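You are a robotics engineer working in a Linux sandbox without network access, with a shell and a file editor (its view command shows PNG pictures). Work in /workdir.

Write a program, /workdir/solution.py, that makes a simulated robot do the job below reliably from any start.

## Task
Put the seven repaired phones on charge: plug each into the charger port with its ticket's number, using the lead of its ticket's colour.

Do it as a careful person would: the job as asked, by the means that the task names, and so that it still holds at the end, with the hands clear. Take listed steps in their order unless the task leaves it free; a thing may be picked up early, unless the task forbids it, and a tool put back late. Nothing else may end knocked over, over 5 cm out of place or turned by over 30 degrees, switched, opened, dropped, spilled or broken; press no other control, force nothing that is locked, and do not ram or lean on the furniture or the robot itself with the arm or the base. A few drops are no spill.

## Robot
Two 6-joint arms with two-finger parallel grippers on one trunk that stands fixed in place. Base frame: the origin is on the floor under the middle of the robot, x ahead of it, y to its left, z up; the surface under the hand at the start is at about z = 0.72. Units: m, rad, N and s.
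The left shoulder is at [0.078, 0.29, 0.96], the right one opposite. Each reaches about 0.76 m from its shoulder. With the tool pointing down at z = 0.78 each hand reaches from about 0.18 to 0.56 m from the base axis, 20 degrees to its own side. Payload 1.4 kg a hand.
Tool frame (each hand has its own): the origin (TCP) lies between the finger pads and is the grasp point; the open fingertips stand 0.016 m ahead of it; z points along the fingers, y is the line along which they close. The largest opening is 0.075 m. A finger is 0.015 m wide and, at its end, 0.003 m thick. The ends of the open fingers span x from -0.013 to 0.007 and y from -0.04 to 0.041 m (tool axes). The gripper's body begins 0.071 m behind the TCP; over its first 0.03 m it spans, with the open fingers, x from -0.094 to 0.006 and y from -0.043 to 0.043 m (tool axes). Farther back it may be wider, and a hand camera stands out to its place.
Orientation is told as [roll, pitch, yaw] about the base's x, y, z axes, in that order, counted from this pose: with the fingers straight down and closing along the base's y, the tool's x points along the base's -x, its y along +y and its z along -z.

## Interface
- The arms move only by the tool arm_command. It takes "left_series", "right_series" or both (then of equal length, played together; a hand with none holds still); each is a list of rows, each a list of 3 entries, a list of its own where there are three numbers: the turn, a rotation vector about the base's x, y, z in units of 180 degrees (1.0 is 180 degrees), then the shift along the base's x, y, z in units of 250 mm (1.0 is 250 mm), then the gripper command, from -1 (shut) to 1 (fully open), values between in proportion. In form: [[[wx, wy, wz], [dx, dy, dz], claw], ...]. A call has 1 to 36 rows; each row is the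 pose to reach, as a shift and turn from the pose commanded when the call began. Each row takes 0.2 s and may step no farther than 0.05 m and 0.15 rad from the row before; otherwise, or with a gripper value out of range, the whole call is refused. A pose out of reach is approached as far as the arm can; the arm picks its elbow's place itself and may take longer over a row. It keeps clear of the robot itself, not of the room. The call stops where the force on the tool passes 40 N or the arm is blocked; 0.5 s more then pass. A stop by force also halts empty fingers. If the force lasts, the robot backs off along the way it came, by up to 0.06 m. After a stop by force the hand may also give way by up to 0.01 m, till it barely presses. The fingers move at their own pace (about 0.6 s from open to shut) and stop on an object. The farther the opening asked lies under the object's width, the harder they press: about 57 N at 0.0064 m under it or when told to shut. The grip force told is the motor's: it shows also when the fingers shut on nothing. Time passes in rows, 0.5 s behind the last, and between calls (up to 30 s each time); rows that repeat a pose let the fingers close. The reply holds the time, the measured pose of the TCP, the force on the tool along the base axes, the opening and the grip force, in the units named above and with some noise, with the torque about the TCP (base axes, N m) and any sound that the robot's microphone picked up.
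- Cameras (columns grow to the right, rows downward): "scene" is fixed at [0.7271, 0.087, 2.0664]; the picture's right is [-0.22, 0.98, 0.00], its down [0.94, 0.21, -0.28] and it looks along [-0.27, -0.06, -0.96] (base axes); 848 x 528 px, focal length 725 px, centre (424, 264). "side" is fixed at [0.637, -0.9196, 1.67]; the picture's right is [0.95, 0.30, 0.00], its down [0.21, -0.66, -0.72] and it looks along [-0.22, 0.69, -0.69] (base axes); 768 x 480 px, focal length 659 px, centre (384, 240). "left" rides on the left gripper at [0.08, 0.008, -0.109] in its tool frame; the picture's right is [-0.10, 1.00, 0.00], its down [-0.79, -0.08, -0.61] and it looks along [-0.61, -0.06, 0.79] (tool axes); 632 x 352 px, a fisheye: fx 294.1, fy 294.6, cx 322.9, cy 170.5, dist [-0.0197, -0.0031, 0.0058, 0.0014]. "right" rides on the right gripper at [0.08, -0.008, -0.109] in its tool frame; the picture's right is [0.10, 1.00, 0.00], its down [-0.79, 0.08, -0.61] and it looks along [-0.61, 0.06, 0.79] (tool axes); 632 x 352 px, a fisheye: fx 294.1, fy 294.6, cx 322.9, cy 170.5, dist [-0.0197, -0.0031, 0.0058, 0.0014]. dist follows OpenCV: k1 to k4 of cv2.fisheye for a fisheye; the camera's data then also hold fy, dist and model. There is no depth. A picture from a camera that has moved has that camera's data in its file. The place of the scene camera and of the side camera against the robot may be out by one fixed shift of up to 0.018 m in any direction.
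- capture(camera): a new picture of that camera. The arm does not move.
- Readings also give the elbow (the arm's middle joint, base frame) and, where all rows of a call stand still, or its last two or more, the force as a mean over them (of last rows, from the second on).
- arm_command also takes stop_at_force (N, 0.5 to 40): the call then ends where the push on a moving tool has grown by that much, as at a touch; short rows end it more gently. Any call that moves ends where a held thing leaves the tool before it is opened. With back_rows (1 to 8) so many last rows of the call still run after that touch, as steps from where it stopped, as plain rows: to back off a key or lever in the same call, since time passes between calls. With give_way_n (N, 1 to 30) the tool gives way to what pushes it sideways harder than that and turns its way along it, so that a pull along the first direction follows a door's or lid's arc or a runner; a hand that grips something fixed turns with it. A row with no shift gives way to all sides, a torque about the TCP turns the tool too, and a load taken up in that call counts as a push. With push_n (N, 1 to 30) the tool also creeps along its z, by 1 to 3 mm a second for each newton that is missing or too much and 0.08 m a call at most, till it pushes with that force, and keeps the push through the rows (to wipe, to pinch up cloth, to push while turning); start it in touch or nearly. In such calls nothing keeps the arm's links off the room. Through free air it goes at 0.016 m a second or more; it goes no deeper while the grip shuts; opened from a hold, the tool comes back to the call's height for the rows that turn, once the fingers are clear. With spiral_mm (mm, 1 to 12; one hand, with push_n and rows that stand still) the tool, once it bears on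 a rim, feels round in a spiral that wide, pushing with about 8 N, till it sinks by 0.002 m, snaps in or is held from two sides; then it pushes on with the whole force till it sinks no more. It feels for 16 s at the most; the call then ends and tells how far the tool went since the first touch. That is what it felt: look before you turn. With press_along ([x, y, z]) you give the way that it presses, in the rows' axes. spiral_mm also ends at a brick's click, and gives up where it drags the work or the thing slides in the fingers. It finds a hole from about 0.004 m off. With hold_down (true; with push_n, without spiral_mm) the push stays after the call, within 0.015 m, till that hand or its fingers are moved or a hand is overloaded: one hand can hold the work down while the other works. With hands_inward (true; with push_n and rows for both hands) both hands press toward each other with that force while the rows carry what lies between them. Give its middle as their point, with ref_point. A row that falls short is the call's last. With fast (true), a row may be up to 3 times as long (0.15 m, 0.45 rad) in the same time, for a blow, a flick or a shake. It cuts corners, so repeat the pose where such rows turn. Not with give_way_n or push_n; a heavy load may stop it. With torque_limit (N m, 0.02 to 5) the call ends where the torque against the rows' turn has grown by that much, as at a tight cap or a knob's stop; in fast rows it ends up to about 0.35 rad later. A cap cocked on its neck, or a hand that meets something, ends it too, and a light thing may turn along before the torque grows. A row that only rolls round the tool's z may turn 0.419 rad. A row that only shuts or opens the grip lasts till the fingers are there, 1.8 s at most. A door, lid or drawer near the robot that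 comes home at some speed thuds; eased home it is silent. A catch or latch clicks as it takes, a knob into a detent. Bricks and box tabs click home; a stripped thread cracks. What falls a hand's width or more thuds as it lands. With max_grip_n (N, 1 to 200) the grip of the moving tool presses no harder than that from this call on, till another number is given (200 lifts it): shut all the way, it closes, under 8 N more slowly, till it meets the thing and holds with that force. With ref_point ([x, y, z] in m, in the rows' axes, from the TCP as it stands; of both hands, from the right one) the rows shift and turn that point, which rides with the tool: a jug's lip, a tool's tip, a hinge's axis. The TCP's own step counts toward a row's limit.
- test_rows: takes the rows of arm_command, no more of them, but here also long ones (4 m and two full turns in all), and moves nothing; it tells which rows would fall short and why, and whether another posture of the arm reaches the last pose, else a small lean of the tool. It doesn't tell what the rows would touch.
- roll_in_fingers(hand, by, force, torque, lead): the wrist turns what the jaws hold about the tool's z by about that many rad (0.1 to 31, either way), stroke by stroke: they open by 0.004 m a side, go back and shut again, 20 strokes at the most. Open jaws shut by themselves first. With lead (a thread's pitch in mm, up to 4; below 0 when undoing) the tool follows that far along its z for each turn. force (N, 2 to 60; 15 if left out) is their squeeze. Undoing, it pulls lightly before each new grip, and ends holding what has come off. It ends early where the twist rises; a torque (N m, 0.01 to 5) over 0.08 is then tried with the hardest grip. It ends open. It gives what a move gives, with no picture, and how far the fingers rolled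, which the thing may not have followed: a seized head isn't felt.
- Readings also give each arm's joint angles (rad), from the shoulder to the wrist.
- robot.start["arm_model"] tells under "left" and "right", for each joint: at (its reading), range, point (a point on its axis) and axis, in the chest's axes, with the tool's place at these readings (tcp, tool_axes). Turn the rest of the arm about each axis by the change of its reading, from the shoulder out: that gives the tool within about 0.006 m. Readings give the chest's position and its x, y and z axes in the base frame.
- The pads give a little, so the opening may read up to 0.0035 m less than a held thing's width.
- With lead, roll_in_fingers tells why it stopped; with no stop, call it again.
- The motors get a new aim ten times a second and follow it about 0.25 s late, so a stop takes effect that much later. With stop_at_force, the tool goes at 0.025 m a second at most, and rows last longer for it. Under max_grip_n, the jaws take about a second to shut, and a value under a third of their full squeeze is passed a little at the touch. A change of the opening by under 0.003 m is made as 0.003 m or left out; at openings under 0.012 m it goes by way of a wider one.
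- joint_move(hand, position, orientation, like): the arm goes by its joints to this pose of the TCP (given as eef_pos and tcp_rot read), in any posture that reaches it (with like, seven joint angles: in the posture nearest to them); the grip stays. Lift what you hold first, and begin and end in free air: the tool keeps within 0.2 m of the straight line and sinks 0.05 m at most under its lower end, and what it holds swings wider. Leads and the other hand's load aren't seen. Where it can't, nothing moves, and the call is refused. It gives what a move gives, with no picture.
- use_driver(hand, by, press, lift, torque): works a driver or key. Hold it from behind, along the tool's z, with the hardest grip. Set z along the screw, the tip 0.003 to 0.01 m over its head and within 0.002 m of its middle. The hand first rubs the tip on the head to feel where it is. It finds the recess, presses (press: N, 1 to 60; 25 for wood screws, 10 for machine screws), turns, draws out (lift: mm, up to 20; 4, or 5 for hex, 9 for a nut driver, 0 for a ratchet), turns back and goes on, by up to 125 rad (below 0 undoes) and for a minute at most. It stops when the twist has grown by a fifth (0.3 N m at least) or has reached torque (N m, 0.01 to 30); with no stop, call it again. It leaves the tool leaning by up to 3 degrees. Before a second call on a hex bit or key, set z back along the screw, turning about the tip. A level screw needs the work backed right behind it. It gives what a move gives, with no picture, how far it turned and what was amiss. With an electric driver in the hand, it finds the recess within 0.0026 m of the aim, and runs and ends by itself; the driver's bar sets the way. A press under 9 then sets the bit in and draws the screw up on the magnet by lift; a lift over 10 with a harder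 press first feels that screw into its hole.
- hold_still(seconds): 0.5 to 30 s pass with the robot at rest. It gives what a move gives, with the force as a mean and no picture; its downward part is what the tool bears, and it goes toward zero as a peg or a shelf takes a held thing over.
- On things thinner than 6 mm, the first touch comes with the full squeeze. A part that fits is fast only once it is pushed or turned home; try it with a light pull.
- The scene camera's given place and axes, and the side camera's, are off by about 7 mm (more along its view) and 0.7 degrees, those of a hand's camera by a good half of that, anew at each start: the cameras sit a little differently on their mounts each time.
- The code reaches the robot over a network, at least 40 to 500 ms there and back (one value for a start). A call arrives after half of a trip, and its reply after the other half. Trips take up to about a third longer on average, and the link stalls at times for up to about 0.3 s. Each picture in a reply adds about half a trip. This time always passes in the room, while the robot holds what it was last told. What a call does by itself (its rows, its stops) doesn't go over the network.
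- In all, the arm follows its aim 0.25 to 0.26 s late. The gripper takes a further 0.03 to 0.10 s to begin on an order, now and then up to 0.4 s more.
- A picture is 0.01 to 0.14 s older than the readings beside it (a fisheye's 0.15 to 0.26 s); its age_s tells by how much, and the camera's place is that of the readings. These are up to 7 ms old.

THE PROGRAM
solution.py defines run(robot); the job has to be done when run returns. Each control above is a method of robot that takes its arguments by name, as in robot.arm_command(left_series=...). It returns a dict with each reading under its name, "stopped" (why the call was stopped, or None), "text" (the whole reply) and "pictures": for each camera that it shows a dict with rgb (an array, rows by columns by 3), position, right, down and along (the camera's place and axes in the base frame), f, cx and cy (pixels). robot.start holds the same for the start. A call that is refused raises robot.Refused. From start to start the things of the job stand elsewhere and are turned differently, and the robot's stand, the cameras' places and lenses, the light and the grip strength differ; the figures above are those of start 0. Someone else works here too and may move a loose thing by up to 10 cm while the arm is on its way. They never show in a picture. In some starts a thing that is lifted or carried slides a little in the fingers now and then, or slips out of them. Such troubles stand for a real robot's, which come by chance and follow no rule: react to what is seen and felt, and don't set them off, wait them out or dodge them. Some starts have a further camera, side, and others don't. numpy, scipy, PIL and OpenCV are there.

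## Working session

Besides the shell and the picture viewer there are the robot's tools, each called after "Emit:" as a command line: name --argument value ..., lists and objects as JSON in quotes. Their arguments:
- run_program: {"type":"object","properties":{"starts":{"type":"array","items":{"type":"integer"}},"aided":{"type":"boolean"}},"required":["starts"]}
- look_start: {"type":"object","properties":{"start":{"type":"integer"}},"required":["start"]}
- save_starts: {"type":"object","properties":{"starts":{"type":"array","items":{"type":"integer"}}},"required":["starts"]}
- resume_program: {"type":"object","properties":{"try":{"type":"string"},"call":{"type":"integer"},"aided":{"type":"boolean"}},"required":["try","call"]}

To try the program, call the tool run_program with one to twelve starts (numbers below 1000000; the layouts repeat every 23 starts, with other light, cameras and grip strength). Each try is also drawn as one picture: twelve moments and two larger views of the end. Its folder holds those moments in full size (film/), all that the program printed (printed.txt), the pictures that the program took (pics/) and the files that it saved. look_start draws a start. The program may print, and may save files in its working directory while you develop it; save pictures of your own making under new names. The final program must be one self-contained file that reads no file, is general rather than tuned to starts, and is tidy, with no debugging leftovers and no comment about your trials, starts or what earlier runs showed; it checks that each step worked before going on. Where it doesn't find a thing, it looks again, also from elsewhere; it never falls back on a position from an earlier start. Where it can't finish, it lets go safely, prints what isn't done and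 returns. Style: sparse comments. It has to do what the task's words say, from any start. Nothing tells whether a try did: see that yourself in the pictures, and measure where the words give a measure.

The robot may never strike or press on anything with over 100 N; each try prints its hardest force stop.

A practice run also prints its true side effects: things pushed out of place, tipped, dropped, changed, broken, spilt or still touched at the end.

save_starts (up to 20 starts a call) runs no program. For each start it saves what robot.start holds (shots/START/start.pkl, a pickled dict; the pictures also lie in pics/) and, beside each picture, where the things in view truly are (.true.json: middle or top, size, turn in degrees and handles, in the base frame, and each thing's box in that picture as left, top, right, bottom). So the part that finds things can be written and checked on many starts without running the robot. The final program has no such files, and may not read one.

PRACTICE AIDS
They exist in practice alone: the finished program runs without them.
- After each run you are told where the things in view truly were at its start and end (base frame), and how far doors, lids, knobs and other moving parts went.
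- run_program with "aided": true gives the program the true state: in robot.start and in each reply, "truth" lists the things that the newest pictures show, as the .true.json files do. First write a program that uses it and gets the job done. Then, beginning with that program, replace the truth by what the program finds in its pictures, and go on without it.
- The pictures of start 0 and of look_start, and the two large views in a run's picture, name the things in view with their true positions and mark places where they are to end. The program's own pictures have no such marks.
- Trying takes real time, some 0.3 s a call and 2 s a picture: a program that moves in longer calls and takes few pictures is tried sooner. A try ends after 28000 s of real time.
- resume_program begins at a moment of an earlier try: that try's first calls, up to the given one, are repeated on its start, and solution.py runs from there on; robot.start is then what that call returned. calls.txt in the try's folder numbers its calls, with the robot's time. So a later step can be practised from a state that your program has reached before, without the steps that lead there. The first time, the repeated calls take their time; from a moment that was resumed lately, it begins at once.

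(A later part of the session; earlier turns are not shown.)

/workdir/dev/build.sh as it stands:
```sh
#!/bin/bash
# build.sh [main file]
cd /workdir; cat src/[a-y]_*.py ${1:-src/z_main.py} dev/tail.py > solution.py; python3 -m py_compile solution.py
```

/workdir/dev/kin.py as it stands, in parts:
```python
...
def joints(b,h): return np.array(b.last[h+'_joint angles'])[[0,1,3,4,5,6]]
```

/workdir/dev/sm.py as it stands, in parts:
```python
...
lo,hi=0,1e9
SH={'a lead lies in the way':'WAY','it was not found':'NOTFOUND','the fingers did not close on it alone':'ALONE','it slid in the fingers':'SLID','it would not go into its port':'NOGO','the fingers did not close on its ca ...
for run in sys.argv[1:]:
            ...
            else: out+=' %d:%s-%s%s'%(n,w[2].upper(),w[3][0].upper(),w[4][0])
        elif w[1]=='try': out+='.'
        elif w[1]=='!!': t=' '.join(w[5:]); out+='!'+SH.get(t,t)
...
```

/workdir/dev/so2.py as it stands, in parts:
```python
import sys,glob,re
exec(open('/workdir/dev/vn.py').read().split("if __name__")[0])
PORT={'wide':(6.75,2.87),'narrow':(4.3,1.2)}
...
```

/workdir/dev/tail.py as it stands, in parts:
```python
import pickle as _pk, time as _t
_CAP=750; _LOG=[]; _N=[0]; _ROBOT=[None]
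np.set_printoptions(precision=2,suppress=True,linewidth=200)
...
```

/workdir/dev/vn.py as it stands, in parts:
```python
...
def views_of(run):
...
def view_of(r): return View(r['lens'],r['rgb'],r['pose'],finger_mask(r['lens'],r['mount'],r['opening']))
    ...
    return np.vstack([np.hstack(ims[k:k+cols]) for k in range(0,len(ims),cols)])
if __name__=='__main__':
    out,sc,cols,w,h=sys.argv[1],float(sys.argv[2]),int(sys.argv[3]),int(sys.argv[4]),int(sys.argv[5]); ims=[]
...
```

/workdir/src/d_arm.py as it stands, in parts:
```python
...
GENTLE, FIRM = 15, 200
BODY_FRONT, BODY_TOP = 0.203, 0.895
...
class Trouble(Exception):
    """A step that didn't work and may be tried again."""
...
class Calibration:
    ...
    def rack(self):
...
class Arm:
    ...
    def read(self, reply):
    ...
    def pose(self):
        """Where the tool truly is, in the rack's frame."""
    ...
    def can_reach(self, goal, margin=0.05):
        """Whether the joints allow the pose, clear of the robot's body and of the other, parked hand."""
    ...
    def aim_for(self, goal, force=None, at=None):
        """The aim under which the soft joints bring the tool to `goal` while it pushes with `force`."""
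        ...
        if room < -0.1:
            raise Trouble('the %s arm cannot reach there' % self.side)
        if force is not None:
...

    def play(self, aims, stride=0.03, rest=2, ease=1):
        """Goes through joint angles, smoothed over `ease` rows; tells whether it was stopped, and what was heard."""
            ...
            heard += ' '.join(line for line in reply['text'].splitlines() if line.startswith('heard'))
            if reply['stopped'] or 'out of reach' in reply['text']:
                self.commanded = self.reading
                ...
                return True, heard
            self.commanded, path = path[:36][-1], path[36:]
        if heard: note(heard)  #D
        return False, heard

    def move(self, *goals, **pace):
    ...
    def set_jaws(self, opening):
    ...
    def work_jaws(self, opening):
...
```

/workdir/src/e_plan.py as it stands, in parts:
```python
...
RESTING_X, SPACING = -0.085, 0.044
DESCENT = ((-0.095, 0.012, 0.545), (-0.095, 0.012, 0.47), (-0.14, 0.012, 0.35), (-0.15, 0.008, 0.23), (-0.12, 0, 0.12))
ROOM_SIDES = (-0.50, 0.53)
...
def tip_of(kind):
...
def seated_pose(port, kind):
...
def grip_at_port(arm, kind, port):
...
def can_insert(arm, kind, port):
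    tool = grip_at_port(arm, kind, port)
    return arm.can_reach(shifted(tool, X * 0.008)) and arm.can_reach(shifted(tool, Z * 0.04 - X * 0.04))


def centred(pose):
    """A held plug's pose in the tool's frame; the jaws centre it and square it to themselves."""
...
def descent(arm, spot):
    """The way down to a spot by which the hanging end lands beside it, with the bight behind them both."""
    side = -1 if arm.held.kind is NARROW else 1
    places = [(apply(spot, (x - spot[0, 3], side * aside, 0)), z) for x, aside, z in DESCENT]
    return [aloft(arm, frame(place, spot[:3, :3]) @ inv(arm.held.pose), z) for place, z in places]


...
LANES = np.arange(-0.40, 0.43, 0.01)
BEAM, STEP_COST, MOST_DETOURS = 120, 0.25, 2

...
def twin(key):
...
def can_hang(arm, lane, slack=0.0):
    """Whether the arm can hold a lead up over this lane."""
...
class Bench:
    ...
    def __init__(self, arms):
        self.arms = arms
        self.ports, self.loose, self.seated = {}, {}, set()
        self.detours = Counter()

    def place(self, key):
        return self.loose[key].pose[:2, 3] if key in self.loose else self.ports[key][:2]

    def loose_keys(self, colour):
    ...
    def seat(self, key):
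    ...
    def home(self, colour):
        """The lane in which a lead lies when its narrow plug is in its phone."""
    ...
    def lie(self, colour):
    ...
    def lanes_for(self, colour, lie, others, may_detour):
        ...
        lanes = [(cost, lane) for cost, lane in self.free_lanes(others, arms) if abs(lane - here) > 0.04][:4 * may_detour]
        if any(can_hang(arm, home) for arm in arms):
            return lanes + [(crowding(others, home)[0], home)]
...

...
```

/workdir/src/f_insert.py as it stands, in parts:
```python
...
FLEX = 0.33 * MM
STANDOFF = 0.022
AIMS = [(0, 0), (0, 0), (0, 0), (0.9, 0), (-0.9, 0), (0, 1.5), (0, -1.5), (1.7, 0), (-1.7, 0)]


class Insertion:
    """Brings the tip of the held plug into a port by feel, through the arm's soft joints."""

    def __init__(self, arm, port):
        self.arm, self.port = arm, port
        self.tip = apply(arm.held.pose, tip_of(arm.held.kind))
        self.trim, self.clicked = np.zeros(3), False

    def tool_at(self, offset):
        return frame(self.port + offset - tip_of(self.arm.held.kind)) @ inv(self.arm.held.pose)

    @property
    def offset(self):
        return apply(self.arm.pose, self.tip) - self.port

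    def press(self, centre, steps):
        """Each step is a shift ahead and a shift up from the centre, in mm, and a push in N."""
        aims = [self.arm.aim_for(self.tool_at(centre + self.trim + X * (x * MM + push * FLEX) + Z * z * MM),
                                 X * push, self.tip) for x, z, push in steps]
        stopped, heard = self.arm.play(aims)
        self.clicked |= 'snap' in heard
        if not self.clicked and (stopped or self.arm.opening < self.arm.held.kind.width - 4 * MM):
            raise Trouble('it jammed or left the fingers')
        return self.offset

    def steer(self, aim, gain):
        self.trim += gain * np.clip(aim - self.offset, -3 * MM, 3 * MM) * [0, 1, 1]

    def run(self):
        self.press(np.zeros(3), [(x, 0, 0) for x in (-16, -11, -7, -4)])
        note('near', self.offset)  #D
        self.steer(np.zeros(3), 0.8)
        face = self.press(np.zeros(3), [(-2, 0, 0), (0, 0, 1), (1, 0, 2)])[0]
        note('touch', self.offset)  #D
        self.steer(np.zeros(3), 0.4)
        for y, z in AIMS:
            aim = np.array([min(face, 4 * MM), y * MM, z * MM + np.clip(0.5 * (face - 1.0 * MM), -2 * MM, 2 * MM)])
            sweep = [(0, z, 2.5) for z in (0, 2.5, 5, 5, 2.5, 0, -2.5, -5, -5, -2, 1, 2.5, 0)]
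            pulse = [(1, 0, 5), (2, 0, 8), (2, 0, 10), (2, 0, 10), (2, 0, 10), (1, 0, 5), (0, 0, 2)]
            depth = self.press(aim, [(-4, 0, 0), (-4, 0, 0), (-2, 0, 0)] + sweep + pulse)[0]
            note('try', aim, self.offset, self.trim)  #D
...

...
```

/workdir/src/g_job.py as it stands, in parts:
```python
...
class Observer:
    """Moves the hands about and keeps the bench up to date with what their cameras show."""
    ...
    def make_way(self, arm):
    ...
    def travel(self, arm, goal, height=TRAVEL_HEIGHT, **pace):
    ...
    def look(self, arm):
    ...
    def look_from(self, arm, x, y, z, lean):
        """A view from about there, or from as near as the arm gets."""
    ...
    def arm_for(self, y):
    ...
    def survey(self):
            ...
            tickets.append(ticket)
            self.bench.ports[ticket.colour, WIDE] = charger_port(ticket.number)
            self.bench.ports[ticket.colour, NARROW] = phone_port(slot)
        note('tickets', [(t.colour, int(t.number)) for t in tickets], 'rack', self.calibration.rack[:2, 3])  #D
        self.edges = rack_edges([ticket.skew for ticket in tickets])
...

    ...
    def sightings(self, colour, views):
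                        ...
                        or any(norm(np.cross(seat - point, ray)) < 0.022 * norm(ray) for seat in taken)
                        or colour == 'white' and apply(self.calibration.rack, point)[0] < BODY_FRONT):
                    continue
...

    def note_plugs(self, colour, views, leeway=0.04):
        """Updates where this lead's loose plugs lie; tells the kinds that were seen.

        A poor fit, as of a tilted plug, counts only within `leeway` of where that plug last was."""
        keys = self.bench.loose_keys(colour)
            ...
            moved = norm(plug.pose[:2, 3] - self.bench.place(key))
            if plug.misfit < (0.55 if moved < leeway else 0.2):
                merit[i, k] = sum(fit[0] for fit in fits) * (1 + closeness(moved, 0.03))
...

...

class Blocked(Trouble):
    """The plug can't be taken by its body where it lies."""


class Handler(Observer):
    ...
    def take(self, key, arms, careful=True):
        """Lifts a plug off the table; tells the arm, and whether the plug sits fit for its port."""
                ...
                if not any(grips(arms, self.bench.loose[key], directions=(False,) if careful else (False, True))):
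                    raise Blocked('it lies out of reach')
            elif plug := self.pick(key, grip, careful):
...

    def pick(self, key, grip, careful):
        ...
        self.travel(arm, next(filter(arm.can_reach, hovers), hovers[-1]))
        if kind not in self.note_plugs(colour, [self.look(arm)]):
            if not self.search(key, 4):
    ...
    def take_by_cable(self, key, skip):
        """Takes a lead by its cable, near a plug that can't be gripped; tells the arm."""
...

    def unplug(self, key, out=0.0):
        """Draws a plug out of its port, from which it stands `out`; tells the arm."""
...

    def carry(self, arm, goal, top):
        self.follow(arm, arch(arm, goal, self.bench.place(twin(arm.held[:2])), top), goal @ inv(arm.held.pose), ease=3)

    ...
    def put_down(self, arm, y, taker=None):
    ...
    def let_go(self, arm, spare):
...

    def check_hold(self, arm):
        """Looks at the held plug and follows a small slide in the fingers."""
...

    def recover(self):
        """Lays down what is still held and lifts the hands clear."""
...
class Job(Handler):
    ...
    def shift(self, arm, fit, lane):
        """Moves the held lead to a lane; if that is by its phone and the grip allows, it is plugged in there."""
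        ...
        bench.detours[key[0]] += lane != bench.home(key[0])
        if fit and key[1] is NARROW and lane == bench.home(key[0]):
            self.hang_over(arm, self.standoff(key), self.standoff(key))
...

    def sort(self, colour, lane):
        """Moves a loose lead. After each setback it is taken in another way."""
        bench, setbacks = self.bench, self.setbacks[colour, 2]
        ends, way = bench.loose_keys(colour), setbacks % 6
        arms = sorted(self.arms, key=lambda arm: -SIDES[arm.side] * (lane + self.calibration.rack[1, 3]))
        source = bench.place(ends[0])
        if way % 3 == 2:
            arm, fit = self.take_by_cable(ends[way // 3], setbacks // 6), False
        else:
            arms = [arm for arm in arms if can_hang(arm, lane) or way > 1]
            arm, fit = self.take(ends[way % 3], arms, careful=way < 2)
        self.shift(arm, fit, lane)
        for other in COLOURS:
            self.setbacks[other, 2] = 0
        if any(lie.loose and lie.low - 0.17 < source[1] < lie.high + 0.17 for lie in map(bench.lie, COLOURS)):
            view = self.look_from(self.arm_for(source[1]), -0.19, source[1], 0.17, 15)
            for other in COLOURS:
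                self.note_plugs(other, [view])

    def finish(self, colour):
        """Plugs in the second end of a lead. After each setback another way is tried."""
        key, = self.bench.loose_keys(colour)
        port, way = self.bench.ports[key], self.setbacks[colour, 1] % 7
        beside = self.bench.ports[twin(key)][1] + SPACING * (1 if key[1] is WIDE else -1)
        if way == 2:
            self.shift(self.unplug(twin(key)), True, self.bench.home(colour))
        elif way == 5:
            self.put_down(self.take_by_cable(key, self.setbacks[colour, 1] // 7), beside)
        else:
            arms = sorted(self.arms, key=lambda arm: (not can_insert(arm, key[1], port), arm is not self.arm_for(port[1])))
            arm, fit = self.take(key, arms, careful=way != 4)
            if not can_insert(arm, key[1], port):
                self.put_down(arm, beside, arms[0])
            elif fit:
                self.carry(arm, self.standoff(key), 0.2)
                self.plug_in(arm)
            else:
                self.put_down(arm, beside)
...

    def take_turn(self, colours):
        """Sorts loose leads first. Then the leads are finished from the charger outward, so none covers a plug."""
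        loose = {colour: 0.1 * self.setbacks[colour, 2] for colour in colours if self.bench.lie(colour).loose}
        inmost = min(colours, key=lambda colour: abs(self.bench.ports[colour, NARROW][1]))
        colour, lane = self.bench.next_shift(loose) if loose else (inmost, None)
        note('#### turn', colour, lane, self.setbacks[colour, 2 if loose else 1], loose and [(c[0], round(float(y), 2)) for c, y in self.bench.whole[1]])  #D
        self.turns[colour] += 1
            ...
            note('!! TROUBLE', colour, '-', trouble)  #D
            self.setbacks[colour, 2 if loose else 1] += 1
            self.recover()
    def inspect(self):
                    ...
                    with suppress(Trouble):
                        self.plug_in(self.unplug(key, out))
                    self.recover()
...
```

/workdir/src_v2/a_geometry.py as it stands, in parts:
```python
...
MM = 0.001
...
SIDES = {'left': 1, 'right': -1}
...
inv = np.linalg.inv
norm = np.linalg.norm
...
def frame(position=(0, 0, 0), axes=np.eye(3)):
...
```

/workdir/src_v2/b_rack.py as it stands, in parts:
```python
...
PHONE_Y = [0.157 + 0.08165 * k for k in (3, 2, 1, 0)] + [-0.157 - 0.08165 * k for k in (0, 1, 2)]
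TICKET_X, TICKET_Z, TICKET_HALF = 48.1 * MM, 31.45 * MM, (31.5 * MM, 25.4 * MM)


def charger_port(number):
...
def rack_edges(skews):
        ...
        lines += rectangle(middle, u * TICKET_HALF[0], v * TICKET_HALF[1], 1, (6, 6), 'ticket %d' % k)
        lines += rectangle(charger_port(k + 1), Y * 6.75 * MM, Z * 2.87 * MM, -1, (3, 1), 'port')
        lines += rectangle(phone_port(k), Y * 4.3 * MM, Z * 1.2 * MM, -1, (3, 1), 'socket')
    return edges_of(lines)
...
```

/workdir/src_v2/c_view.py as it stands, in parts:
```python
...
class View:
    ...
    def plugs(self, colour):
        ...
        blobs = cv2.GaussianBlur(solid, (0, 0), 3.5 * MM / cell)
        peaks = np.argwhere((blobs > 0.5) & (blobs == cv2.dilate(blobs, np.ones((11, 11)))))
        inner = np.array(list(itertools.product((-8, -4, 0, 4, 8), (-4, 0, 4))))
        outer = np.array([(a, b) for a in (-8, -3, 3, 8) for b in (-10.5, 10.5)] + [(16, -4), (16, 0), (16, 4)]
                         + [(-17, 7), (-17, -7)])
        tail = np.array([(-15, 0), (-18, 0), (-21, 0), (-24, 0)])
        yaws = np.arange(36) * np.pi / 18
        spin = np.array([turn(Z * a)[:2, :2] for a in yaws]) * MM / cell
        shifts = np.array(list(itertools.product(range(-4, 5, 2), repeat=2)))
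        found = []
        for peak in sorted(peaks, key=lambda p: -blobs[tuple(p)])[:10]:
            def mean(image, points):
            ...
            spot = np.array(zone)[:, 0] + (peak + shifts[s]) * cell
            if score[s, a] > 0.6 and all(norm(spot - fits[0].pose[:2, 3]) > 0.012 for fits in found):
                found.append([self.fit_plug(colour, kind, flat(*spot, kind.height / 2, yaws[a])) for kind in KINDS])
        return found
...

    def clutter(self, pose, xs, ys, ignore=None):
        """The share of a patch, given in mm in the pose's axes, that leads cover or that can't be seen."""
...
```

```bash
cd /workdir; cp -r src src_v3; cat > dev/ed.py <<'E'
def sub(f,a,b):
    f='/workdir/src/'+f; s=open(f).read(); assert s.count(a)==1,(f,a,s.count(a)); open(f,'w').write(s.replace(a,b))
def between(f,a,b,new):
    f='/workdir/src/'+f; s=open(f).read(); assert s.count(a)==1,(f,a,s.count(a)); i=s.index(a); j=s.index(b,i+1) if b else len(s); open(f,'w').write(s[:i]+new+s[j:])
E
python3 - <<'E'
exec(open('dev/ed.py').read())
sub('b_rack.py',"TICKET_X, TICKET_Z","PORT_HALF, SOCKET_HALF = (6.75 * MM, 2.87 * MM), (4.3 * MM, 1.2 * MM)\nTICKET_X, TICKET_Z") if 0 else None
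sub('b_rack.py',"TICKET_HALF = 48.1 * MM, 31.45 * MM, (31.5 * MM, 25.4 * MM)\n","TICKET_HALF = 48.1 * MM, 31.45 * MM, (31.5 * MM, 25.4 * MM)\nPORT_HALF, SOCKET_HALF = (6.75 * MM, 2.87 * MM), (4.3 * MM, 1.2 * MM)\n")
sub('b_rack.py',"Y * 6.75 * MM, Z * 2.87 * MM","Y * PORT_HALF[0], Z * PORT_HALF[1]")
sub('b_rack.py',"Y * 4.3 * MM, Z * 1.2 * MM","Y * SOCKET_HALF[0], Z * SOCKET_HALF[1]")
sub('c_view.py',"""        peaks = np.argwhere((blobs > 0.5) & (blobs == cv2.dilate(blobs, np.ones((11, 11)))))
""","""        peaks = np.argwhere((blobs > 0.5) & (blobs == cv2.dilate(blobs, np.ones((11, 11)))))
        alone = blobs - cv2.GaussianBlur(solid, (0, 0), 14 * MM / cell)
""")
sub('c_view.py',"key=lambda p: -blobs[tuple(p)])[:10]","key=lambda p: -alone[tuple(p)])[:12]")
sub('c_view.py','''    def clutter(self''','''    def find_port(self, port, kind):
        """The port's place, put right sideways by where its dark mouth shows."""
        a, b = PORT_HALF if kind is WIDE else SOCKET_HALF
        y, z = (grid.ravel() for grid in np.mgrid[-a - MM:a + MM:30j, -b - MM:b + MM:14j])
        shifts = MM * np.mgrid[-3:3.1:0.5, -3:3.1:0.2, 0:1].reshape(3, -1).T
        points = port + shifts[:, None] + np.c_[0 * y, y, z]
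        weight = self.at(self.open, points) + 1e-6
        seen, model = (values - np.average(values + 0 * weight, 1, weight)[:, None] for values in (
            np.log(self.at(self.rgb.max(2), points) + 10), np.tanh(np.maximum(abs(y) - a, abs(z) - b) * 3 / MM)))
        dot = lambda u, v: (weight * u * v).sum(1)
        likeness = dot(seen, model) / np.sqrt(dot(seen, seen) * dot(model, model) + 1e-9) * (weight.mean(1) > 0.55)
        note('port', shifts[likeness.argmax()], likeness.max())  #D
        return port + Y * shifts[likeness.argmax()] * (likeness.max() > 0.85)

    def clutter(self''')
sub('e_plan.py',"DESCENT = ((-0.095, 0.012, 0.545), (-0.095, 0.012, 0.47), (-0.14, 0.012, 0.35), (-0.15, 0.008, 0.23), (-0.12, 0, 0.12))",
 "DESCENT = ((-0.075, 0.04, 0.545), (-0.075, 0.04, 0.42), (-0.14, 0.04, 0.33), (-0.155, 0.024, 0.22), (-0.125, 0.006, 0.11))")
sub('e_plan.py',"    side = -1 if arm.held.kind is NARROW else 1\n    places","    side = 1 if arm.held.kind is NARROW else -1\n    places")
sub('e_plan.py',"BEAM, STEP_COST, MOST_DETOURS = 120, 0.25, 2","BEAM, STEP_COST, MOST_DETOURS = 120, 0.4, 2")
sub('e_plan.py',"if any(can_hang(arm, home) for arm in arms):","if any(arm in self.inserters[colour, NARROW] for arm in arms):")
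sub('e_plan.py',"self.ports, self.loose, self.seated = {}, {}, set()","self.ports, self.inserters, self.loose, self.seated = {}, {}, {}, set()")
sub('e_plan.py',"    def place(self, key):","""    def assign(self, key, port):
        \"\"\"Notes a plug's port and the arms that can put it in, the handier one first.\"\"\"
        arms = sorted(self.arms, key=lambda arm: -SIDES[arm.side] * (port[1] + arm.calibration.rack[1, 3]))
        self.ports[key], self.inserters[key] = port, [arm for arm in arms if can_insert(arm, key[1], port)] or arms[:1]

    def place(self, key):""")
sub('e_plan.py',"return arm.can_reach(shifted(tool, X * 0.008)) and","return arm.can_reach(shifted(tool, X * 0.015)) and")
sub('g_job.py',"""            self.bench.ports[ticket.colour, WIDE] = charger_port(ticket.number)
            self.bench.ports[ticket.colour, NARROW] = phone_port(slot)
""","""            self.bench.assign((ticket.colour, WIDE), charger_port(ticket.number))
            self.bench.assign((ticket.colour, NARROW), phone_port(slot))
""")
E
python3 - <<'E'
exec(open('/workdir/dev/load.py').read())
note=lambda *a,**k:0
class R: start=pickle.load(open('/workdir/shots/0/start.pkl','rb'))
racks=pickle.load(open('/workdir/dev/racks.pkl','rb'))
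o=Observer(R)
for k in racks:
    o.calibration.state[:4]=racks[k]
    def margin(arm,kind,port):
        tool=grip_at_port(arm,kind,port)
        return next((d for d in range(0,60,3) if not arm.can_reach(shifted(tool,X*d*MM),0.0)),60)
    print(k,racks[k][:2],'phones',' '.join(''.join(a.side[0] for a in o.arms if can_insert(a,NARROW,phone_port(s))) or '-' for s in range(7)),'| ports',' '.join(''.join(a.side[0] for a in o.arms if can_insert(a,WIDE,charger_port(s+1))) or '-' for s in range(7)), [[margin(a,NARROW,phone_port(s)) for a in o.arms] for s in (0,2,3,4,6)], [[margin(a,WIDE,charger_port(s)) for a in o.arms] for s in (1,3,5,7)])
E
```

```text
0 [ 0.496 -0.059] phones l l l l r r r | ports lr lr lr lr lr r r [[60, 0], [60, 0], [60, 9], [0, 60], [0, 60]] [[60, 60], [60, 60], [18, 60], [0, 60]]
1 [0.447 0.038] phones l l l l lr r r | ports lr lr lr lr lr lr lr [[60, 0], [60, 0], [60, 0], [36, 60], [0, 60]] [[60, 24], [60, 60], [60, 60], [60, 60]]
2 [ 0.534 -0.013] phones l l l l r r r | ports l lr lr lr lr r r [[60, 0], [60, 0], [60, 0], [0, 60], [0, 60]] [[60, 0], [60, 45], [24, 60], [0, 60]]
3 [ 0.443 -0.069] phones l l l lr r r r | ports lr lr lr lr lr lr r [[60, 0], [60, 0], [60, 60], [0, 60], [0, 60]] [[60, 60], [60, 60], [60, 60], [0, 60]]
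4 [ 0.494 -0.108] phones l l l lr r r r | ports lr lr lr r r r r [[60, 0], [60, 0], [60, 60], [0, 60], [0, 60]] [[60, 60], [30, 60], [0, 60], [0, 60]]
5 [0.487 0.043] phones l l l l r r r | ports l lr lr lr lr lr lr [[60, 0], [60, 0], [60, 0], [0, 60], [0, 60]] [[60, 0], [60, 45], [60, 60], [60, 60]]
6 [ 0.535 -0.161] phones l l l lr r r r | ports r r r r r r r [[60, 0], [60, 0], [48, 54], [0, 60], [0, 60]] [[0, 60], [0, 60], [0, 60], [0, 60]]
7 [ 0.541 -0.112] phones l l l lr r r r | ports lr r r r r r r [[60, 0], [60, 0], [60, 18], [0, 60], [0, 60]] [[30, 60], [0, 60], [0, 60], [0, 60]]
8 [ 0.537 -0.006] phones l l l l r r r | ports l lr lr lr lr r r [[60, 0], [60, 0], [60, 0], [0, 60], [0, 60]] [[60, 0], [60, 39], [24, 60], [0, 60]]
9 [ 0.443 -0.028] phones l l l l r r r | ports lr lr lr lr lr lr lr [[60, 0], [60, 0], [60, 6], [0, 60], [0, 60]] [[60, 60], [60, 60], [60, 60], [51, 60]]
10 [ 0.498 -0.021] phones l l l l r r r | ports lr lr lr lr lr lr r [[60, 0], [60, 0], [60, 0], [0, 60], [0, 60]] [[60, 36], [60, 60], [57, 60], [3, 60]]
11 [ 0.53  -0.072] phones l l l l r r r | ports lr lr lr r r r r [[60, 0], [60, 0], [60, 0], [0, 60], [0, 60]] [[60, 48], [27, 60], [0, 60], [0, 60]]
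12 [ 0.445 -0.113] phones l l lr lr r r r | ports lr lr lr lr r r r [[60, 0], [60, 30], [60, 60], [0, 60], [0, 60]] [[60, 60], [60, 60], [0, 60], [0, 60]]
13 [ 0.538 -0.058] phones l l l l r r r | ports lr lr lr r r r r [[60, 0], [60, 0], [60, 0], [0, 60], [0, 60]] [[60, 36], [30, 60], [0, 60], [0, 60]]
14 [ 0.555 -0.16 ] phones l l l lr r r r | ports r r r r r r r [[60, 0], [60, 0], [30, 36], [0, 60], [0, 60]] [[0, 60], [0, 60], [0, 60], [0, 60]]
15 [ 0.532 -0.067] phones l l l l r r r | ports lr lr lr r r r r [[60, 0], [60, 0], [60, 0], [0, 60], [0, 60]] [[60, 45], [27, 60], [0, 60], [0, 60]]
16 [ 0.478 -0.019] phones l l l l r r r | ports lr lr lr lr lr lr lr [[60, 0], [60, 0], [60, 0], [0, 60], [0, 60]] [[60, 57], [60, 60], [60, 60], [24, 60]]
17 [ 0.494 -0.066] phones l l l l r r r | ports lr lr lr lr r r r [[60, 0], [60, 0], [60, 15], [0, 60], [0, 60]] [[60, 60], [60, 60], [15, 60], [0, 60]]
18 [ 0.457 -0.161] phones l l lr lr r r r | ports lr lr r r r r r [[60, 0], [60, 60], [60, 60], [0, 60], [0, 60]] [[60, 60], [3, 60], [0, 60], [0, 60]]
19 [ 0.483 -0.018] phones l l l l r r r | ports lr lr lr lr lr lr lr [[60, 0], [60, 0], [60, 0], [0, 60], [0, 60]] [[60, 51], [60, 60], [60, 60], [21, 60]]
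20 [0.54  0.031] phones l l l l r r r | ports l l l lr lr lr r [[60, 0], [60, 0], [60, 0], [0, 60], [0, 60]] [[60, 0], [60, 3], [51, 48], [9, 60]]
21 [ 0.543 -0.055] phones l l l l r r r | ports lr lr lr r r r r [[60, 0], [60, 0], [60, 0], [0, 60], [0, 60]] [[60, 27], [27, 60], [0, 60], [0, 60]]
22 [ 0.43  -0.069] phones l l l lr r r r | ports lr lr lr lr lr lr r [[60, 0], [60, 0], [60, 60], [0, 60], [0, 60]] [[60, 60], [60, 60], [60, 60], [9, 60]]
```

```bash
cd /workdir; python3 - <<'E'
exec(open('dev/ed.py').read())
between('f_insert.py','class Insertion:',None,'''class Insertion:
    """Brings the tip of the held plug into a port by feel, through the arm's soft joints."""

    def __init__(self, arm, port):
        self.arm, self.port, self.kind = arm, port, arm.held.kind
        self.tip = apply(arm.held.pose, tip_of(self.kind))
        self.trim, self.clicked = np.zeros(3), False

    def tool_at(self, offset):
        return frame(self.port + offset - tip_of(self.kind)) @ inv(self.arm.held.pose)

    @property
    def offset(self):
        return apply(self.arm.pose, self.tip) - self.port

    def withdraw(self, rise=0.0):
        here = self.offset * [1, 1, 0] + Z * (self.offset[2] + rise)
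        self.arm.move(self.tool_at(here), self.tool_at(here * Z - X * STANDOFF), self.tool_at(-X * STANDOFF), stride=0.008)

    def press(self, centre, steps):
        """Each step is a shift ahead and a shift up from the centre, in mm, and a push in N; tells the depth."""
        aims = [self.arm.aim_for(self.tool_at(centre + self.trim + X * (x * MM + push * FLEX) + Z * z * MM),
                                 X * push, self.tip) for x, z, push in steps]
        stopped, heard = self.arm.play(aims)
        self.clicked |= 'snap' in heard
        depth, _, height = self.offset
        if not self.clicked and self.arm.opening < self.kind.width - 4 * MM:
            raise Trouble('it left the fingers')
        if not self.clicked and (stopped or depth > self.kind.shell + 11 * MM):
            note('astray', self.offset)  #D
            self.withdraw(0.015 * (height > 4 * MM and depth > self.kind.shell + 11 * MM))
            raise Missed('it jammed or slid past its port')
        return depth

    def steer(self, aim, gain):
        self.trim += gain * np.clip(aim - self.offset, -3 * MM, 3 * MM) * [0, 1, 1]

    def run(self):
        self.press(np.zeros(3), [(x, 0, 0) for x in (-16, -11, -7, -4)])
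        note('near', self.offset)  #D
        self.steer(np.zeros(3), 0.8)
        face = self.press(np.zeros(3), [(-2, 0, 0), (0, 0, 1), (1, 0, 2)])
        note('touch', self.offset)  #D
        self.steer(np.zeros(3), 0.4)
        for y, z in AIMS:
            aim = np.array([min(face, 4 * MM), y * MM, z * MM + np.clip(0.5 * (face - 1.0 * MM), -2 * MM, 1.5 * MM)])
            sweep = [(0, z, 2.5) for z in (0, 2.5, 5, 5, 2.5, 0, -2.5, -5, -5, -2, 1, 2.5, 0)]
            pulse = [(1, 0, 5), (2, 0, 8), (2, 0, 10), (2, 0, 10), (2, 0, 10), (1, 0, 5), (0, 0, 2)]
            depth = self.press(aim, [(-4, 0, 0), (-4, 0, 0), (-2, 0, 0)] + sweep + pulse)
            note('try', aim, self.offset, self.trim)  #D
            if self.clicked or depth > min(face, 1.8 * MM) + 1.2 * MM:
                if self.push_home(face):
                    return
            else:
                face = min(face, depth)
            self.steer(aim, 0.5)
        self.withdraw()
        raise Missed('it would not go into its port')

    def push_home(self, face):
        """Pushes ever harder, rocking the plug a little, till it clicks."""
        for push, rock in ((15, 0), (18, 0), (21, 3), (24, 3)):
            if self.clicked:
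                break
            shares = ((1, 0, 0.3), (2, 0, 0.55), (3, 1, 0.8), (4, 1, 1), (4, -1, 1), (4, -1, 1), (3, 0, 0.7),
                      (2, 0, 0.4), (1, 0, 0.1))
            depth = self.press(self.offset, [(x, z * rock, share * push) for x, z, share in shares])
            note('push', push, self.offset)  #D
            if depth < face + 2 * MM:
                break
        return self.clicked
''')
sub('f_insert.py',"AIMS = [(0, 0), (0, 0), (0, 0), (0.9, 0), (-0.9, 0), (0, 1.5), (0, -1.5), (1.7, 0), (-1.7, 0)]\n",
'''AIMS = [(0, 0), (0, -0.7), (0.8, 0), (-0.8, 0), (0, 1), (0, -2)]


class Missed(Trouble):
    """The plug didn't go in and is back in front of its port."""
''')
between('g_job.py','    def unplug(self','    def carry(self','''    def press_home(self, key, out):
        """Grips a plug that stands `out` from its seat and pushes it in."""
        (_, kind), port, arm = key, self.bench.ports[key], self.bench.inserters[key][0]
        note('== press', key[0], kind.name, out)  #D
        tool = shifted(grip_at_port(arm, kind, port), -X * out)
        self.make_way(arm)
        arm.set_jaws(kind.width + 8 * MM)
        self.travel(arm, shifted(tool, Z * 0.025))
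        self.look(arm)
        arm.move(tool, stride=0.006)
        arm.work_jaws(0)
        note('width', arm.opening)  #D
        if abs(arm.opening - kind.width) > 1.3 * MM:
            raise Trouble('the fingers did not close on it alone')
        arm.held = Plug(*key, centred(inv(arm.pose) @ shifted(seated_pose(port, kind), -X * out)), 0.0, 0.0)
        arm.squeeze = FIRM
        Insertion(arm, port).push_home(-np.inf)
        self.leave_seated(arm)

''')
between('g_job.py','    def check_hold(self','    def recover(self','''    def check_hold(self, arm, view):
        """Follows a small slide or tilt of the plug in the fingers."""
        held = arm.held
        guess = arm.pose @ held.pose
        across = np.cross(guess[:3, 3] - view.pose[:3, 3], guess[:3, 1])
        shifts = (across / norm(across) * MM,)
        plug = view.fit_plug(held.colour, held.kind, guess, (shifts, ()), raised=True)
        tilted = view.fit_plug(held.colour, held.kind, guess, (shifts, (guess[:3, 1] / 20,)), raised=True)
        tilt = gap(tilted.pose, guess)[:3] @ guess[:3, 1] - SEEMING_TILT
        note('hold', arm.opening, gap(plug.pose, guess)[3:], plug.misfit, plug.seen, gap(tilted.pose, guess)[3:], 'pitch', np.degrees(tilt), tilted.misfit)  #D
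        if abs(tilt) > np.radians(3.5):
            plug = tilted._replace(pose=nudged(tilted.pose, np.r_[-SEEMING_TILT * guess[:3, 1], 0, 0, 0]))
        slide = norm(gap(plug.pose, guess)[3:])
        if plug.misfit > 0.4 or slide > 4 * MM or not -8 < np.degrees(tilt) < 14:
            raise Trouble('it slid in the fingers')
        if slide > 0.6 * MM or abs(tilt) > np.radians(3.5):
            arm.held = plug._replace(pose=centred(inv(arm.pose) @ plug.pose))

    def standoff(self, key):
        return frame(self.bench.ports[key] - X * STANDOFF - tip_of(key[1]))

    def plug_in(self, arm):
        key = arm.held[:2]
        for _ in range(2):
            view = self.look(arm)
            self.check_hold(arm, view)
            with suppress(Missed):
                Insertion(arm, view.find_port(self.bench.ports[key], key[1])).run()
                return self.leave_seated(arm)
        raise Trouble('it would not go into its port')

    def leave_seated(self, arm):
        arm.play([arm.joints], rest=0)
        self.bench.seat(arm.held[:2])
        self.let_go(arm, 8 * MM)

''')
sub('g_job.py','''class Blocked(Trouble):
    """The plug can't be taken by its body where it lies."""

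''','''SEEMING_TILT = np.radians(2.5)

''')
s=open('src/g_job.py').read().replace('raise Blocked(','raise Trouble('); open('src/g_job.py','w').write(s)
between('g_job.py','    def sort(self','    def take_turn(self','''    def sort(self, colour, lane):
        """Moves a loose lead. After each setback it is taken in another way."""
        bench, setbacks = self.bench, self.setbacks[colour]
        ends, way = bench.loose_keys(colour), setbacks % 6
        arms = sorted(self.arms, key=lambda arm: -SIDES[arm.side] * (lane + self.calibration.rack[1, 3]))
        source = bench.place(ends[0])
        if way % 3 == 2:
            arm, fit = self.take_by_cable(ends[way // 3], setbacks // 6), False
        else:
            arms = [arm for arm in arms if can_hang(arm, lane) or way > 1] or arms
            arm, fit = self.take(ends[way % 3], arms, careful=way < 2)
        self.shift(arm, fit, lane)
        near = [other for other in COLOURS if (lie := bench.lie(other)).loose and lie.low - 0.17 < source[1] < lie.high + 0.17]
        for other in near + [colour]:
            self.setbacks[other] = 0
        if near:
            view = self.look_from(self.arm_for(source[1]), -0.19, source[1], 0.17, 15)
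            for other in COLOURS:
                self.note_plugs(other, [view])

    def finish(self, colour):
        """Plugs in the second end of a lead. After each setback it is taken in another way."""
        key, = self.bench.loose_keys(colour)
        way, inserters = self.setbacks[colour] % 3, self.bench.inserters[key]
        beside = self.bench.ports[twin(key)][1] + SPACING * (1 if key[1] is WIDE else -1)
        if way == 2:
            arm, fit = self.take_by_cable(key, self.setbacks[colour] // 3), False
        else:
            arm, fit = self.take(key, inserters + [arm for arm in self.arms if arm not in inserters], careful=way == 0)
        self.setbacks[colour] = 0
        if fit and arm in inserters:
            self.carry(arm, self.standoff(key), 0.2)
            self.plug_in(arm)
        else:
            self.put_down(arm, beside, arm if arm in inserters else inserters[0])

''')
sub('g_job.py',"0.1 * self.setbacks[colour, 2]","0.15 * self.setbacks[colour]")
sub('g_job.py',"self.setbacks[colour, 2 if loose else 1], loose","self.setbacks[colour], loose")
sub('g_job.py',"self.setbacks[colour, 2 if loose else 1] += 1","self.setbacks[colour] += 1")
sub('g_job.py',"self.plug_in(self.unplug(key, out))","self.press_home(key, out)")
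sub('g_job.py',"if fit and key[1] is NARROW and lane == bench.home(key[0]):","if fit and key[1] is NARROW and lane == bench.home(key[0]) and arm in bench.inserters[key]:")
sub('g_job.py',"        self.shift(arm, fit, lane)\n        near","        self.setbacks[colour] = 0\n        self.shift(arm, fit, lane)\n        near")
sub('g_job.py',"for other in near + [colour]:","for other in near:")
E
sed -i 's/_CAP=750/_CAP=450/' dev/tail.py; sed -i "s/'it jammed or left the fingers':'JAM'/'it left the fingers':'LEFT'/; s/elif w\[1\]=='try': out+='.'/elif w[1]=='try': out+='.'\n        elif w[1]=='astray': out+='(astray)'/; s/elif w\[1\]=='STOP': .*/elif w[1]=='STOP': out+='(STOP%d %s)'%(n,l.split(':')[1][:30] if ':' in l else l[-40:])/" dev/sm.py
sed -i "s/        if heard: note(heard)  #D//; s/            if reply\['stopped'\] or 'out of reach'/            if 'heard' in reply['text']: note(*[line for line in reply['text'].splitlines() if line.startswith('heard')])  #D\n&/" src/d_arm.py; python3 - <<'E'
s=open('/workdir/src/d_arm.py').read().replace("path[36:]\n\n        return False","path[36:]\n        return False"); open('/workdir/src/d_arm.py','w').write(s)
exec(open('/workdir/dev/vn.py').read().split("if __name__")[0])
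note=print
V=views_of('/workdir/runs/022_start1'); t=time.time(); print(view_of(V[175]).find_port(phone_port(6),NARROW)-phone_port(6),time.time()-t)
V=views_of('/workdir/runs/022_start6'); print([[(p.kind.name,p.pose[:2,3],round(p.misfit,2)) for p in f] for f in view_of(V[395]).plugs('white')])
E
dev/build.sh; grep -n "press_home" -B8 -A6 src/g_job.py | tail -22
```

```text
port [0.    0.001 0.   ] 0.9271326979867989
[0.    0.001 0.   ] 0.2852318286895752
[[('wide', array([-0.215,  0.16 ]), np.float64(0.38)), ('narrow', array([-0.215,  0.159]), np.float64(0.22))], [('wide', array([-0.087,  0.223]), np.float64(0.26)), ('narrow', array([-0.085,  0.222]), np.float64(0.05))], [('wide', array([-0.127,  0.166]), np.float64(0.02)), ('narrow', array([-0.126,  0.164]), np.float64(0.25))], [('wide', array([-0.184,  0.04 ]), np.float64(0.25)), ('narrow', array([-0.181,  0.038]), np.float64(0.35))], [('wide', array([-0.262,  0.232]), np.float64(0.11)), ('narrow', array([-0.265,  0.229]), np.float64(0.08))], [('wide', array([-0.229,  0.039]), np.float64(0.21)), ('narrow', array([-0.232,  0.037]), np.float64(0.41))], [('wide', array([-0.209, -0.302]), np.float64(0.2)), ('narrow', array([-0.209, -0.306]), np.float64(0.1))], [('wide', array([-0.198,  0.039]), np.float64(0.26)), ('narrow', array([-0.195,  0.038]), np.float64(0.43))], [('wide', array([-0.212,  0.039]), np.float64(0.31)), ('narrow', array([-0.21 ,  0.037]), np.float64(0.5))], [('wide', array([-0.232, -0.433]), np.float64(0.05)), ('narrow', array([-0.23 , -0.433]), np.float64(0.06))], [('wide', array([-0.297, -0.423]), np.float64(0.14)), ('narrow', array([-0.299, -0.424]), np.float64(0.15))], [('wide', array([-0.282, -0.422]), np.float64(0.18)), ('narrow', array([-0.284, -0.431]), np.float64(0.11))]]
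294-        """Grips a plug that stands `out` from its seat and pushes it in."""
295-        (_, kind), port, arm = key, self.bench.ports[key], self.bench.inserters[key][0]
296-        note('== press', key[0], kind.name, out)  #D
297-        tool = shifted(grip_at_port(arm, kind, port), -X * out)
298-        self.make_way(arm)
299-        arm.set_jaws(kind.width + 8 * MM)
--
488-                    view = self.look_from(self.arm_for(port[1]), x, port[1] + y, z, WORKING_LEAN)
489-                    out = min(out, self.how_far_out(view, key))
490-            if out > SEATED_WITHIN:
491-                note('== unseated', key[0], key[1].name, out)  #D
492-                view, all_seated = None, False
493-                self.bench.guess(key, port[:2] - (0.06, 0))
494-                if out < key[1].shell + 3 * MM:
495-                    with suppress(Trouble):
496:                        self.press_home(key, out)
497-                    self.recover()
498-        return all_seated
499-
500-    def unfinished(self):
501-        return [colour for colour in COLOURS if self.bench.loose_keys(colour)
502-                and self.turns[colour] < MOST_TURNS_PER_LEAD and self.turns.total() < MOST_TURNS]
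```

```bash
cd /workdir; python3 - <<'E'
exec(open('dev/ed.py').read())
sub('c_view.py',"""        yaws = np.arange(36) * np.pi / 18
        spin""","""        beside_tail = np.array([(a, b) for a in (-20, -23) for b in (-5.5, 5.5)])
        yaws = np.arange(36) * np.pi / 18
        spin""")
sub('c_view.py',"""            if score[s, a] > 0.6 and all(norm(spot - fits[0].pose[:2, 3]) > 0.012 for fits in found):
""","""            self.T = getattr(self, 'T', []) + [(spot, (mean(low, tail) - mean(low, beside_tail))[s, a], score[s, a])]  #D
            mere_light = colour == 'white' and (mean(low, tail) - mean(low, beside_tail))[s, a] < -9
            if score[s, a] > 0.6 and not mere_light and all(norm(spot - fits[0].pose[:2, 3]) > 0.012 for fits in found):
""")
E
cat > dev/w2.py <<'E'
exec(open('/workdir/dev/vn.py').read().split("if __name__")[0])
out=[]
for run in sys.argv[1:]:
    V=views_of(run)
    for n in list(V)[:70:2]:
        r=V[n]
        if r['held']: continue
        T=[apply(inv(r['rack']),t['centre'])[:2] for t in r['truth'] or [] if 'white plug' in t['name']]
        v=view_of(r); v.T=[]
        for f in v.plugs('white'):
            p=min(f,key=lambda p:p.misfit); ray=v.pose[:3,3]-p.pose[:3,3]
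            if p.seen<.45 or ray[2]<.33*norm(ray) or p.misfit>.55: continue
            t=min(v.T,key=lambda t:norm(t[0]-p.pose[:2,3]))
            out.append((any(norm(x-p.pose[:2,3])<.012 for x in T),t[1],p.misfit,p.pose[0,3],p.pose[1,3],n,run[-2:]))
pickle.dump(out,open('dev/w2.pkl','wb'))
print('true',np.sort([o[1] for o in out if o[0]])[:25].round(2),sum(o[0] for o in out))
print('false',len([o for o in out if not o[0]]),[(round(float(o[1]),2),round(float(o[2]),2),int(o[3]*1e3),int(o[4]*1e3),o[5],o[6]) for o in out if not o[0] and o[2]<.25 and o[1]>.1])
print('false good fits',len([o for o in out if not o[0] and o[2]<.2]))
E
timeout 550 python3 dev/w2.py runs/022_start6 runs/022_start2 runs/022_start1 runs/022_start0
```

```text
true [0.22 0.26 0.27 0.28 0.35 0.48 0.5  0.54 0.55 0.56 0.57 0.57 0.58 0.59 0.6  0.6  0.63 0.64 0.67 0.67 0.68 0.69 0.7  0.72 0.73] 80
false 109 [(0.31, 0.07, -89, 351, 16, 't6'), (0.19, 0.21, -218, 221, 21, 't6'), (0.47, 0.13, -97, -311, 36, 't6'), (0.6, 0.09, -121, -269, 36, 't6'), (0.31, 0.13, -138, 362, 68, 't6'), (0.31, 0.18, -137, 312, 68, 't6'), (0.77, 0.09, -292, -7, 153, 't6'), (0.38, 0.1, -219, 182, 153, 't6'), (0.21, 0.13, -146, 351, 165, 't6'), (0.3, 0.16, -129, -23, 169, 't6'), (0.78, 0.06, -70, -51, 7, 't2'), (0.72, 0.07, -69, -100, 7, 't2'), (0.84, 0.04, -69, -102, 11, 't2'), (0.91, 0.04, -70, -53, 11, 't2'), (0.94, 0.06, -68, -103, 16, 't2'), (0.71, 0.07, -69, -54, 16, 't2'), (0.57, 0.1, -137, 256, 16, 't2'), (0.52, 0.14, -113, 312, 16, 't2'), (0.74, 0.08, -70, -53, 36, 't2'), (0.74, 0.07, -68, -102, 36, 't2'), (0.21, 0.12, -85, -322, 36, 't2'), (0.31, 0.12, -131, -277, 36, 't2'), (0.38, 0.11, -69, -54, 59, 't2'), (0.72, 0.17, -68, -102, 59, 't2'), (0.76, 0.07, -69, -54, 75, 't2'), (0.89, 0.11, -68, -102, 75, 't2'), (0.94, 0.07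, -69, -53, 79, 't2'), (0.9, 0.06, -68, -102, 79, 't2'), (0.97, 0.08, -78, -116, 99, 't2'), (0.92, 0.05, -50, -88, 99, 't2'), (0.79, 0.08, -49, -88, 104, 't2'), (0.83, 0.11, -77, -116, 104, 't2'), (0.93, 0.04, -74, -114, 118, 't2'), (0.88, 0.04, -59, -88, 118, 't2'), (0.81, 0.06, -74, -113, 138, 't2'), (0.84, 0.04, -59, -88, 138, 't2'), (0.59, 0.1, -58, -88, 143, 't2'), (0.57, 0.06, -96, 219, 158, 't2'), (0.55, 0.23, -4, 269, 158, 't2'), (0.81, 0.07, -96, 218, 180, 't2'), (0.54, 0.1, -96, 218, 217, 't2'), (0.28, 0.2, -217, -197, 237, 't2'), (1.0, 0.04, -87, 215, 255, 't2'), (0.99, 0.04, -85, 216, 259, 't2'), (0.45, 0.09, -247, -288, 278, 't2'), (1.0, 0.07, -226, -199, 36, 't1'), (0.76, 0.23, -189, 225, 109, 't1'), (0.37, 0.22, -328, -64, 109, 't1'), (0.5, 0.21, -163, 288, 113, 't1'), (0.32, 0.23, -163, 277, 113, 't1'), (0.82, 0.19, -188, 227, 161, 't1'), (0.42, 0.2, -302, -117, 161, 't1'), (0.4, 0.19, -125, 283, 16, 't0'), (0.7, 0.05, -141, -460, 36, 't0'), (0.75, 0.08, -86, -423, 36, 't0'), (0.45, 0.13, -86, -424, 74, 't0'), (1.0, 0.12, -86, -422, 79, 't0'), (0.22, 0.19, -212, -51, 95, 't0'), (0.71, 0.1, -86, -424, 111, 't0'), (0.57, 0.22, -294, 116, 132, 't0'), (0.35, 0.12, -142, -90, 187, 't0'), (1.0, 0.03, -86, -423, 211, 't0'), (0.98, 0.03, -141, -459, 211, 't0'), (1.0, 0.04, -141, -459, 216, 't0'), (1.0, 0.12, -87, -424, 216, 't0'), (0.99, 0.05, -227, -277, 227, 't0'), (0.22, 0.16, -3, 287, 252, 't0')]
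false good fits 69
```

```bash
cd /workdir; python3 - <<'E'
exec(open('dev/ed.py').read())
sub('c_view.py',"""            self.T = getattr(self, 'T', []) + [(spot, (mean(low, tail) - mean(low, beside_tail))[s, a], score[s, a])]  #D
""","")
sub('c_view.py',"[s, a] < -9","[s, a] < 0.4")
sub('g_job.py',"""or colour == 'white' and apply(self.calibration.rack, point)[0] < BODY_FRONT):""","""or colour == 'white' and (ray[2] < 0.5 * norm(ray) or apply(self.calibration.rack, point)[0] < BODY_FRONT)):""")
sub('g_job.py','def note_plugs(self, colour, views, leeway=0.04):','def note_plugs(self, colour, views, leeway=0.04, reach=np.inf):')
sub('g_job.py','''counts only within `leeway` of where that plug last was."""''','''counts only within `leeway` of where that plug last was,
        and a good one within `reach`."""''')
sub('g_job.py',"if plug.misfit < (0.55 if moved < leeway else 0.2):","if plug.misfit < (0.55 if moved < leeway else 0.2) and moved < reach:")
sub('g_job.py',"""            for other in COLOURS:
                self.note_plugs(other, [view])""","""            for other in near:
                self.note_plugs(other, [view], reach=0.15)""")
sub('g_job.py',"if kind not in self.note_plugs(colour, [self.look(arm)]):","if kind not in self.note_plugs(colour, [self.look(arm)], reach=0.15):")
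E
dev/build.sh
```

```text
(no output)
```

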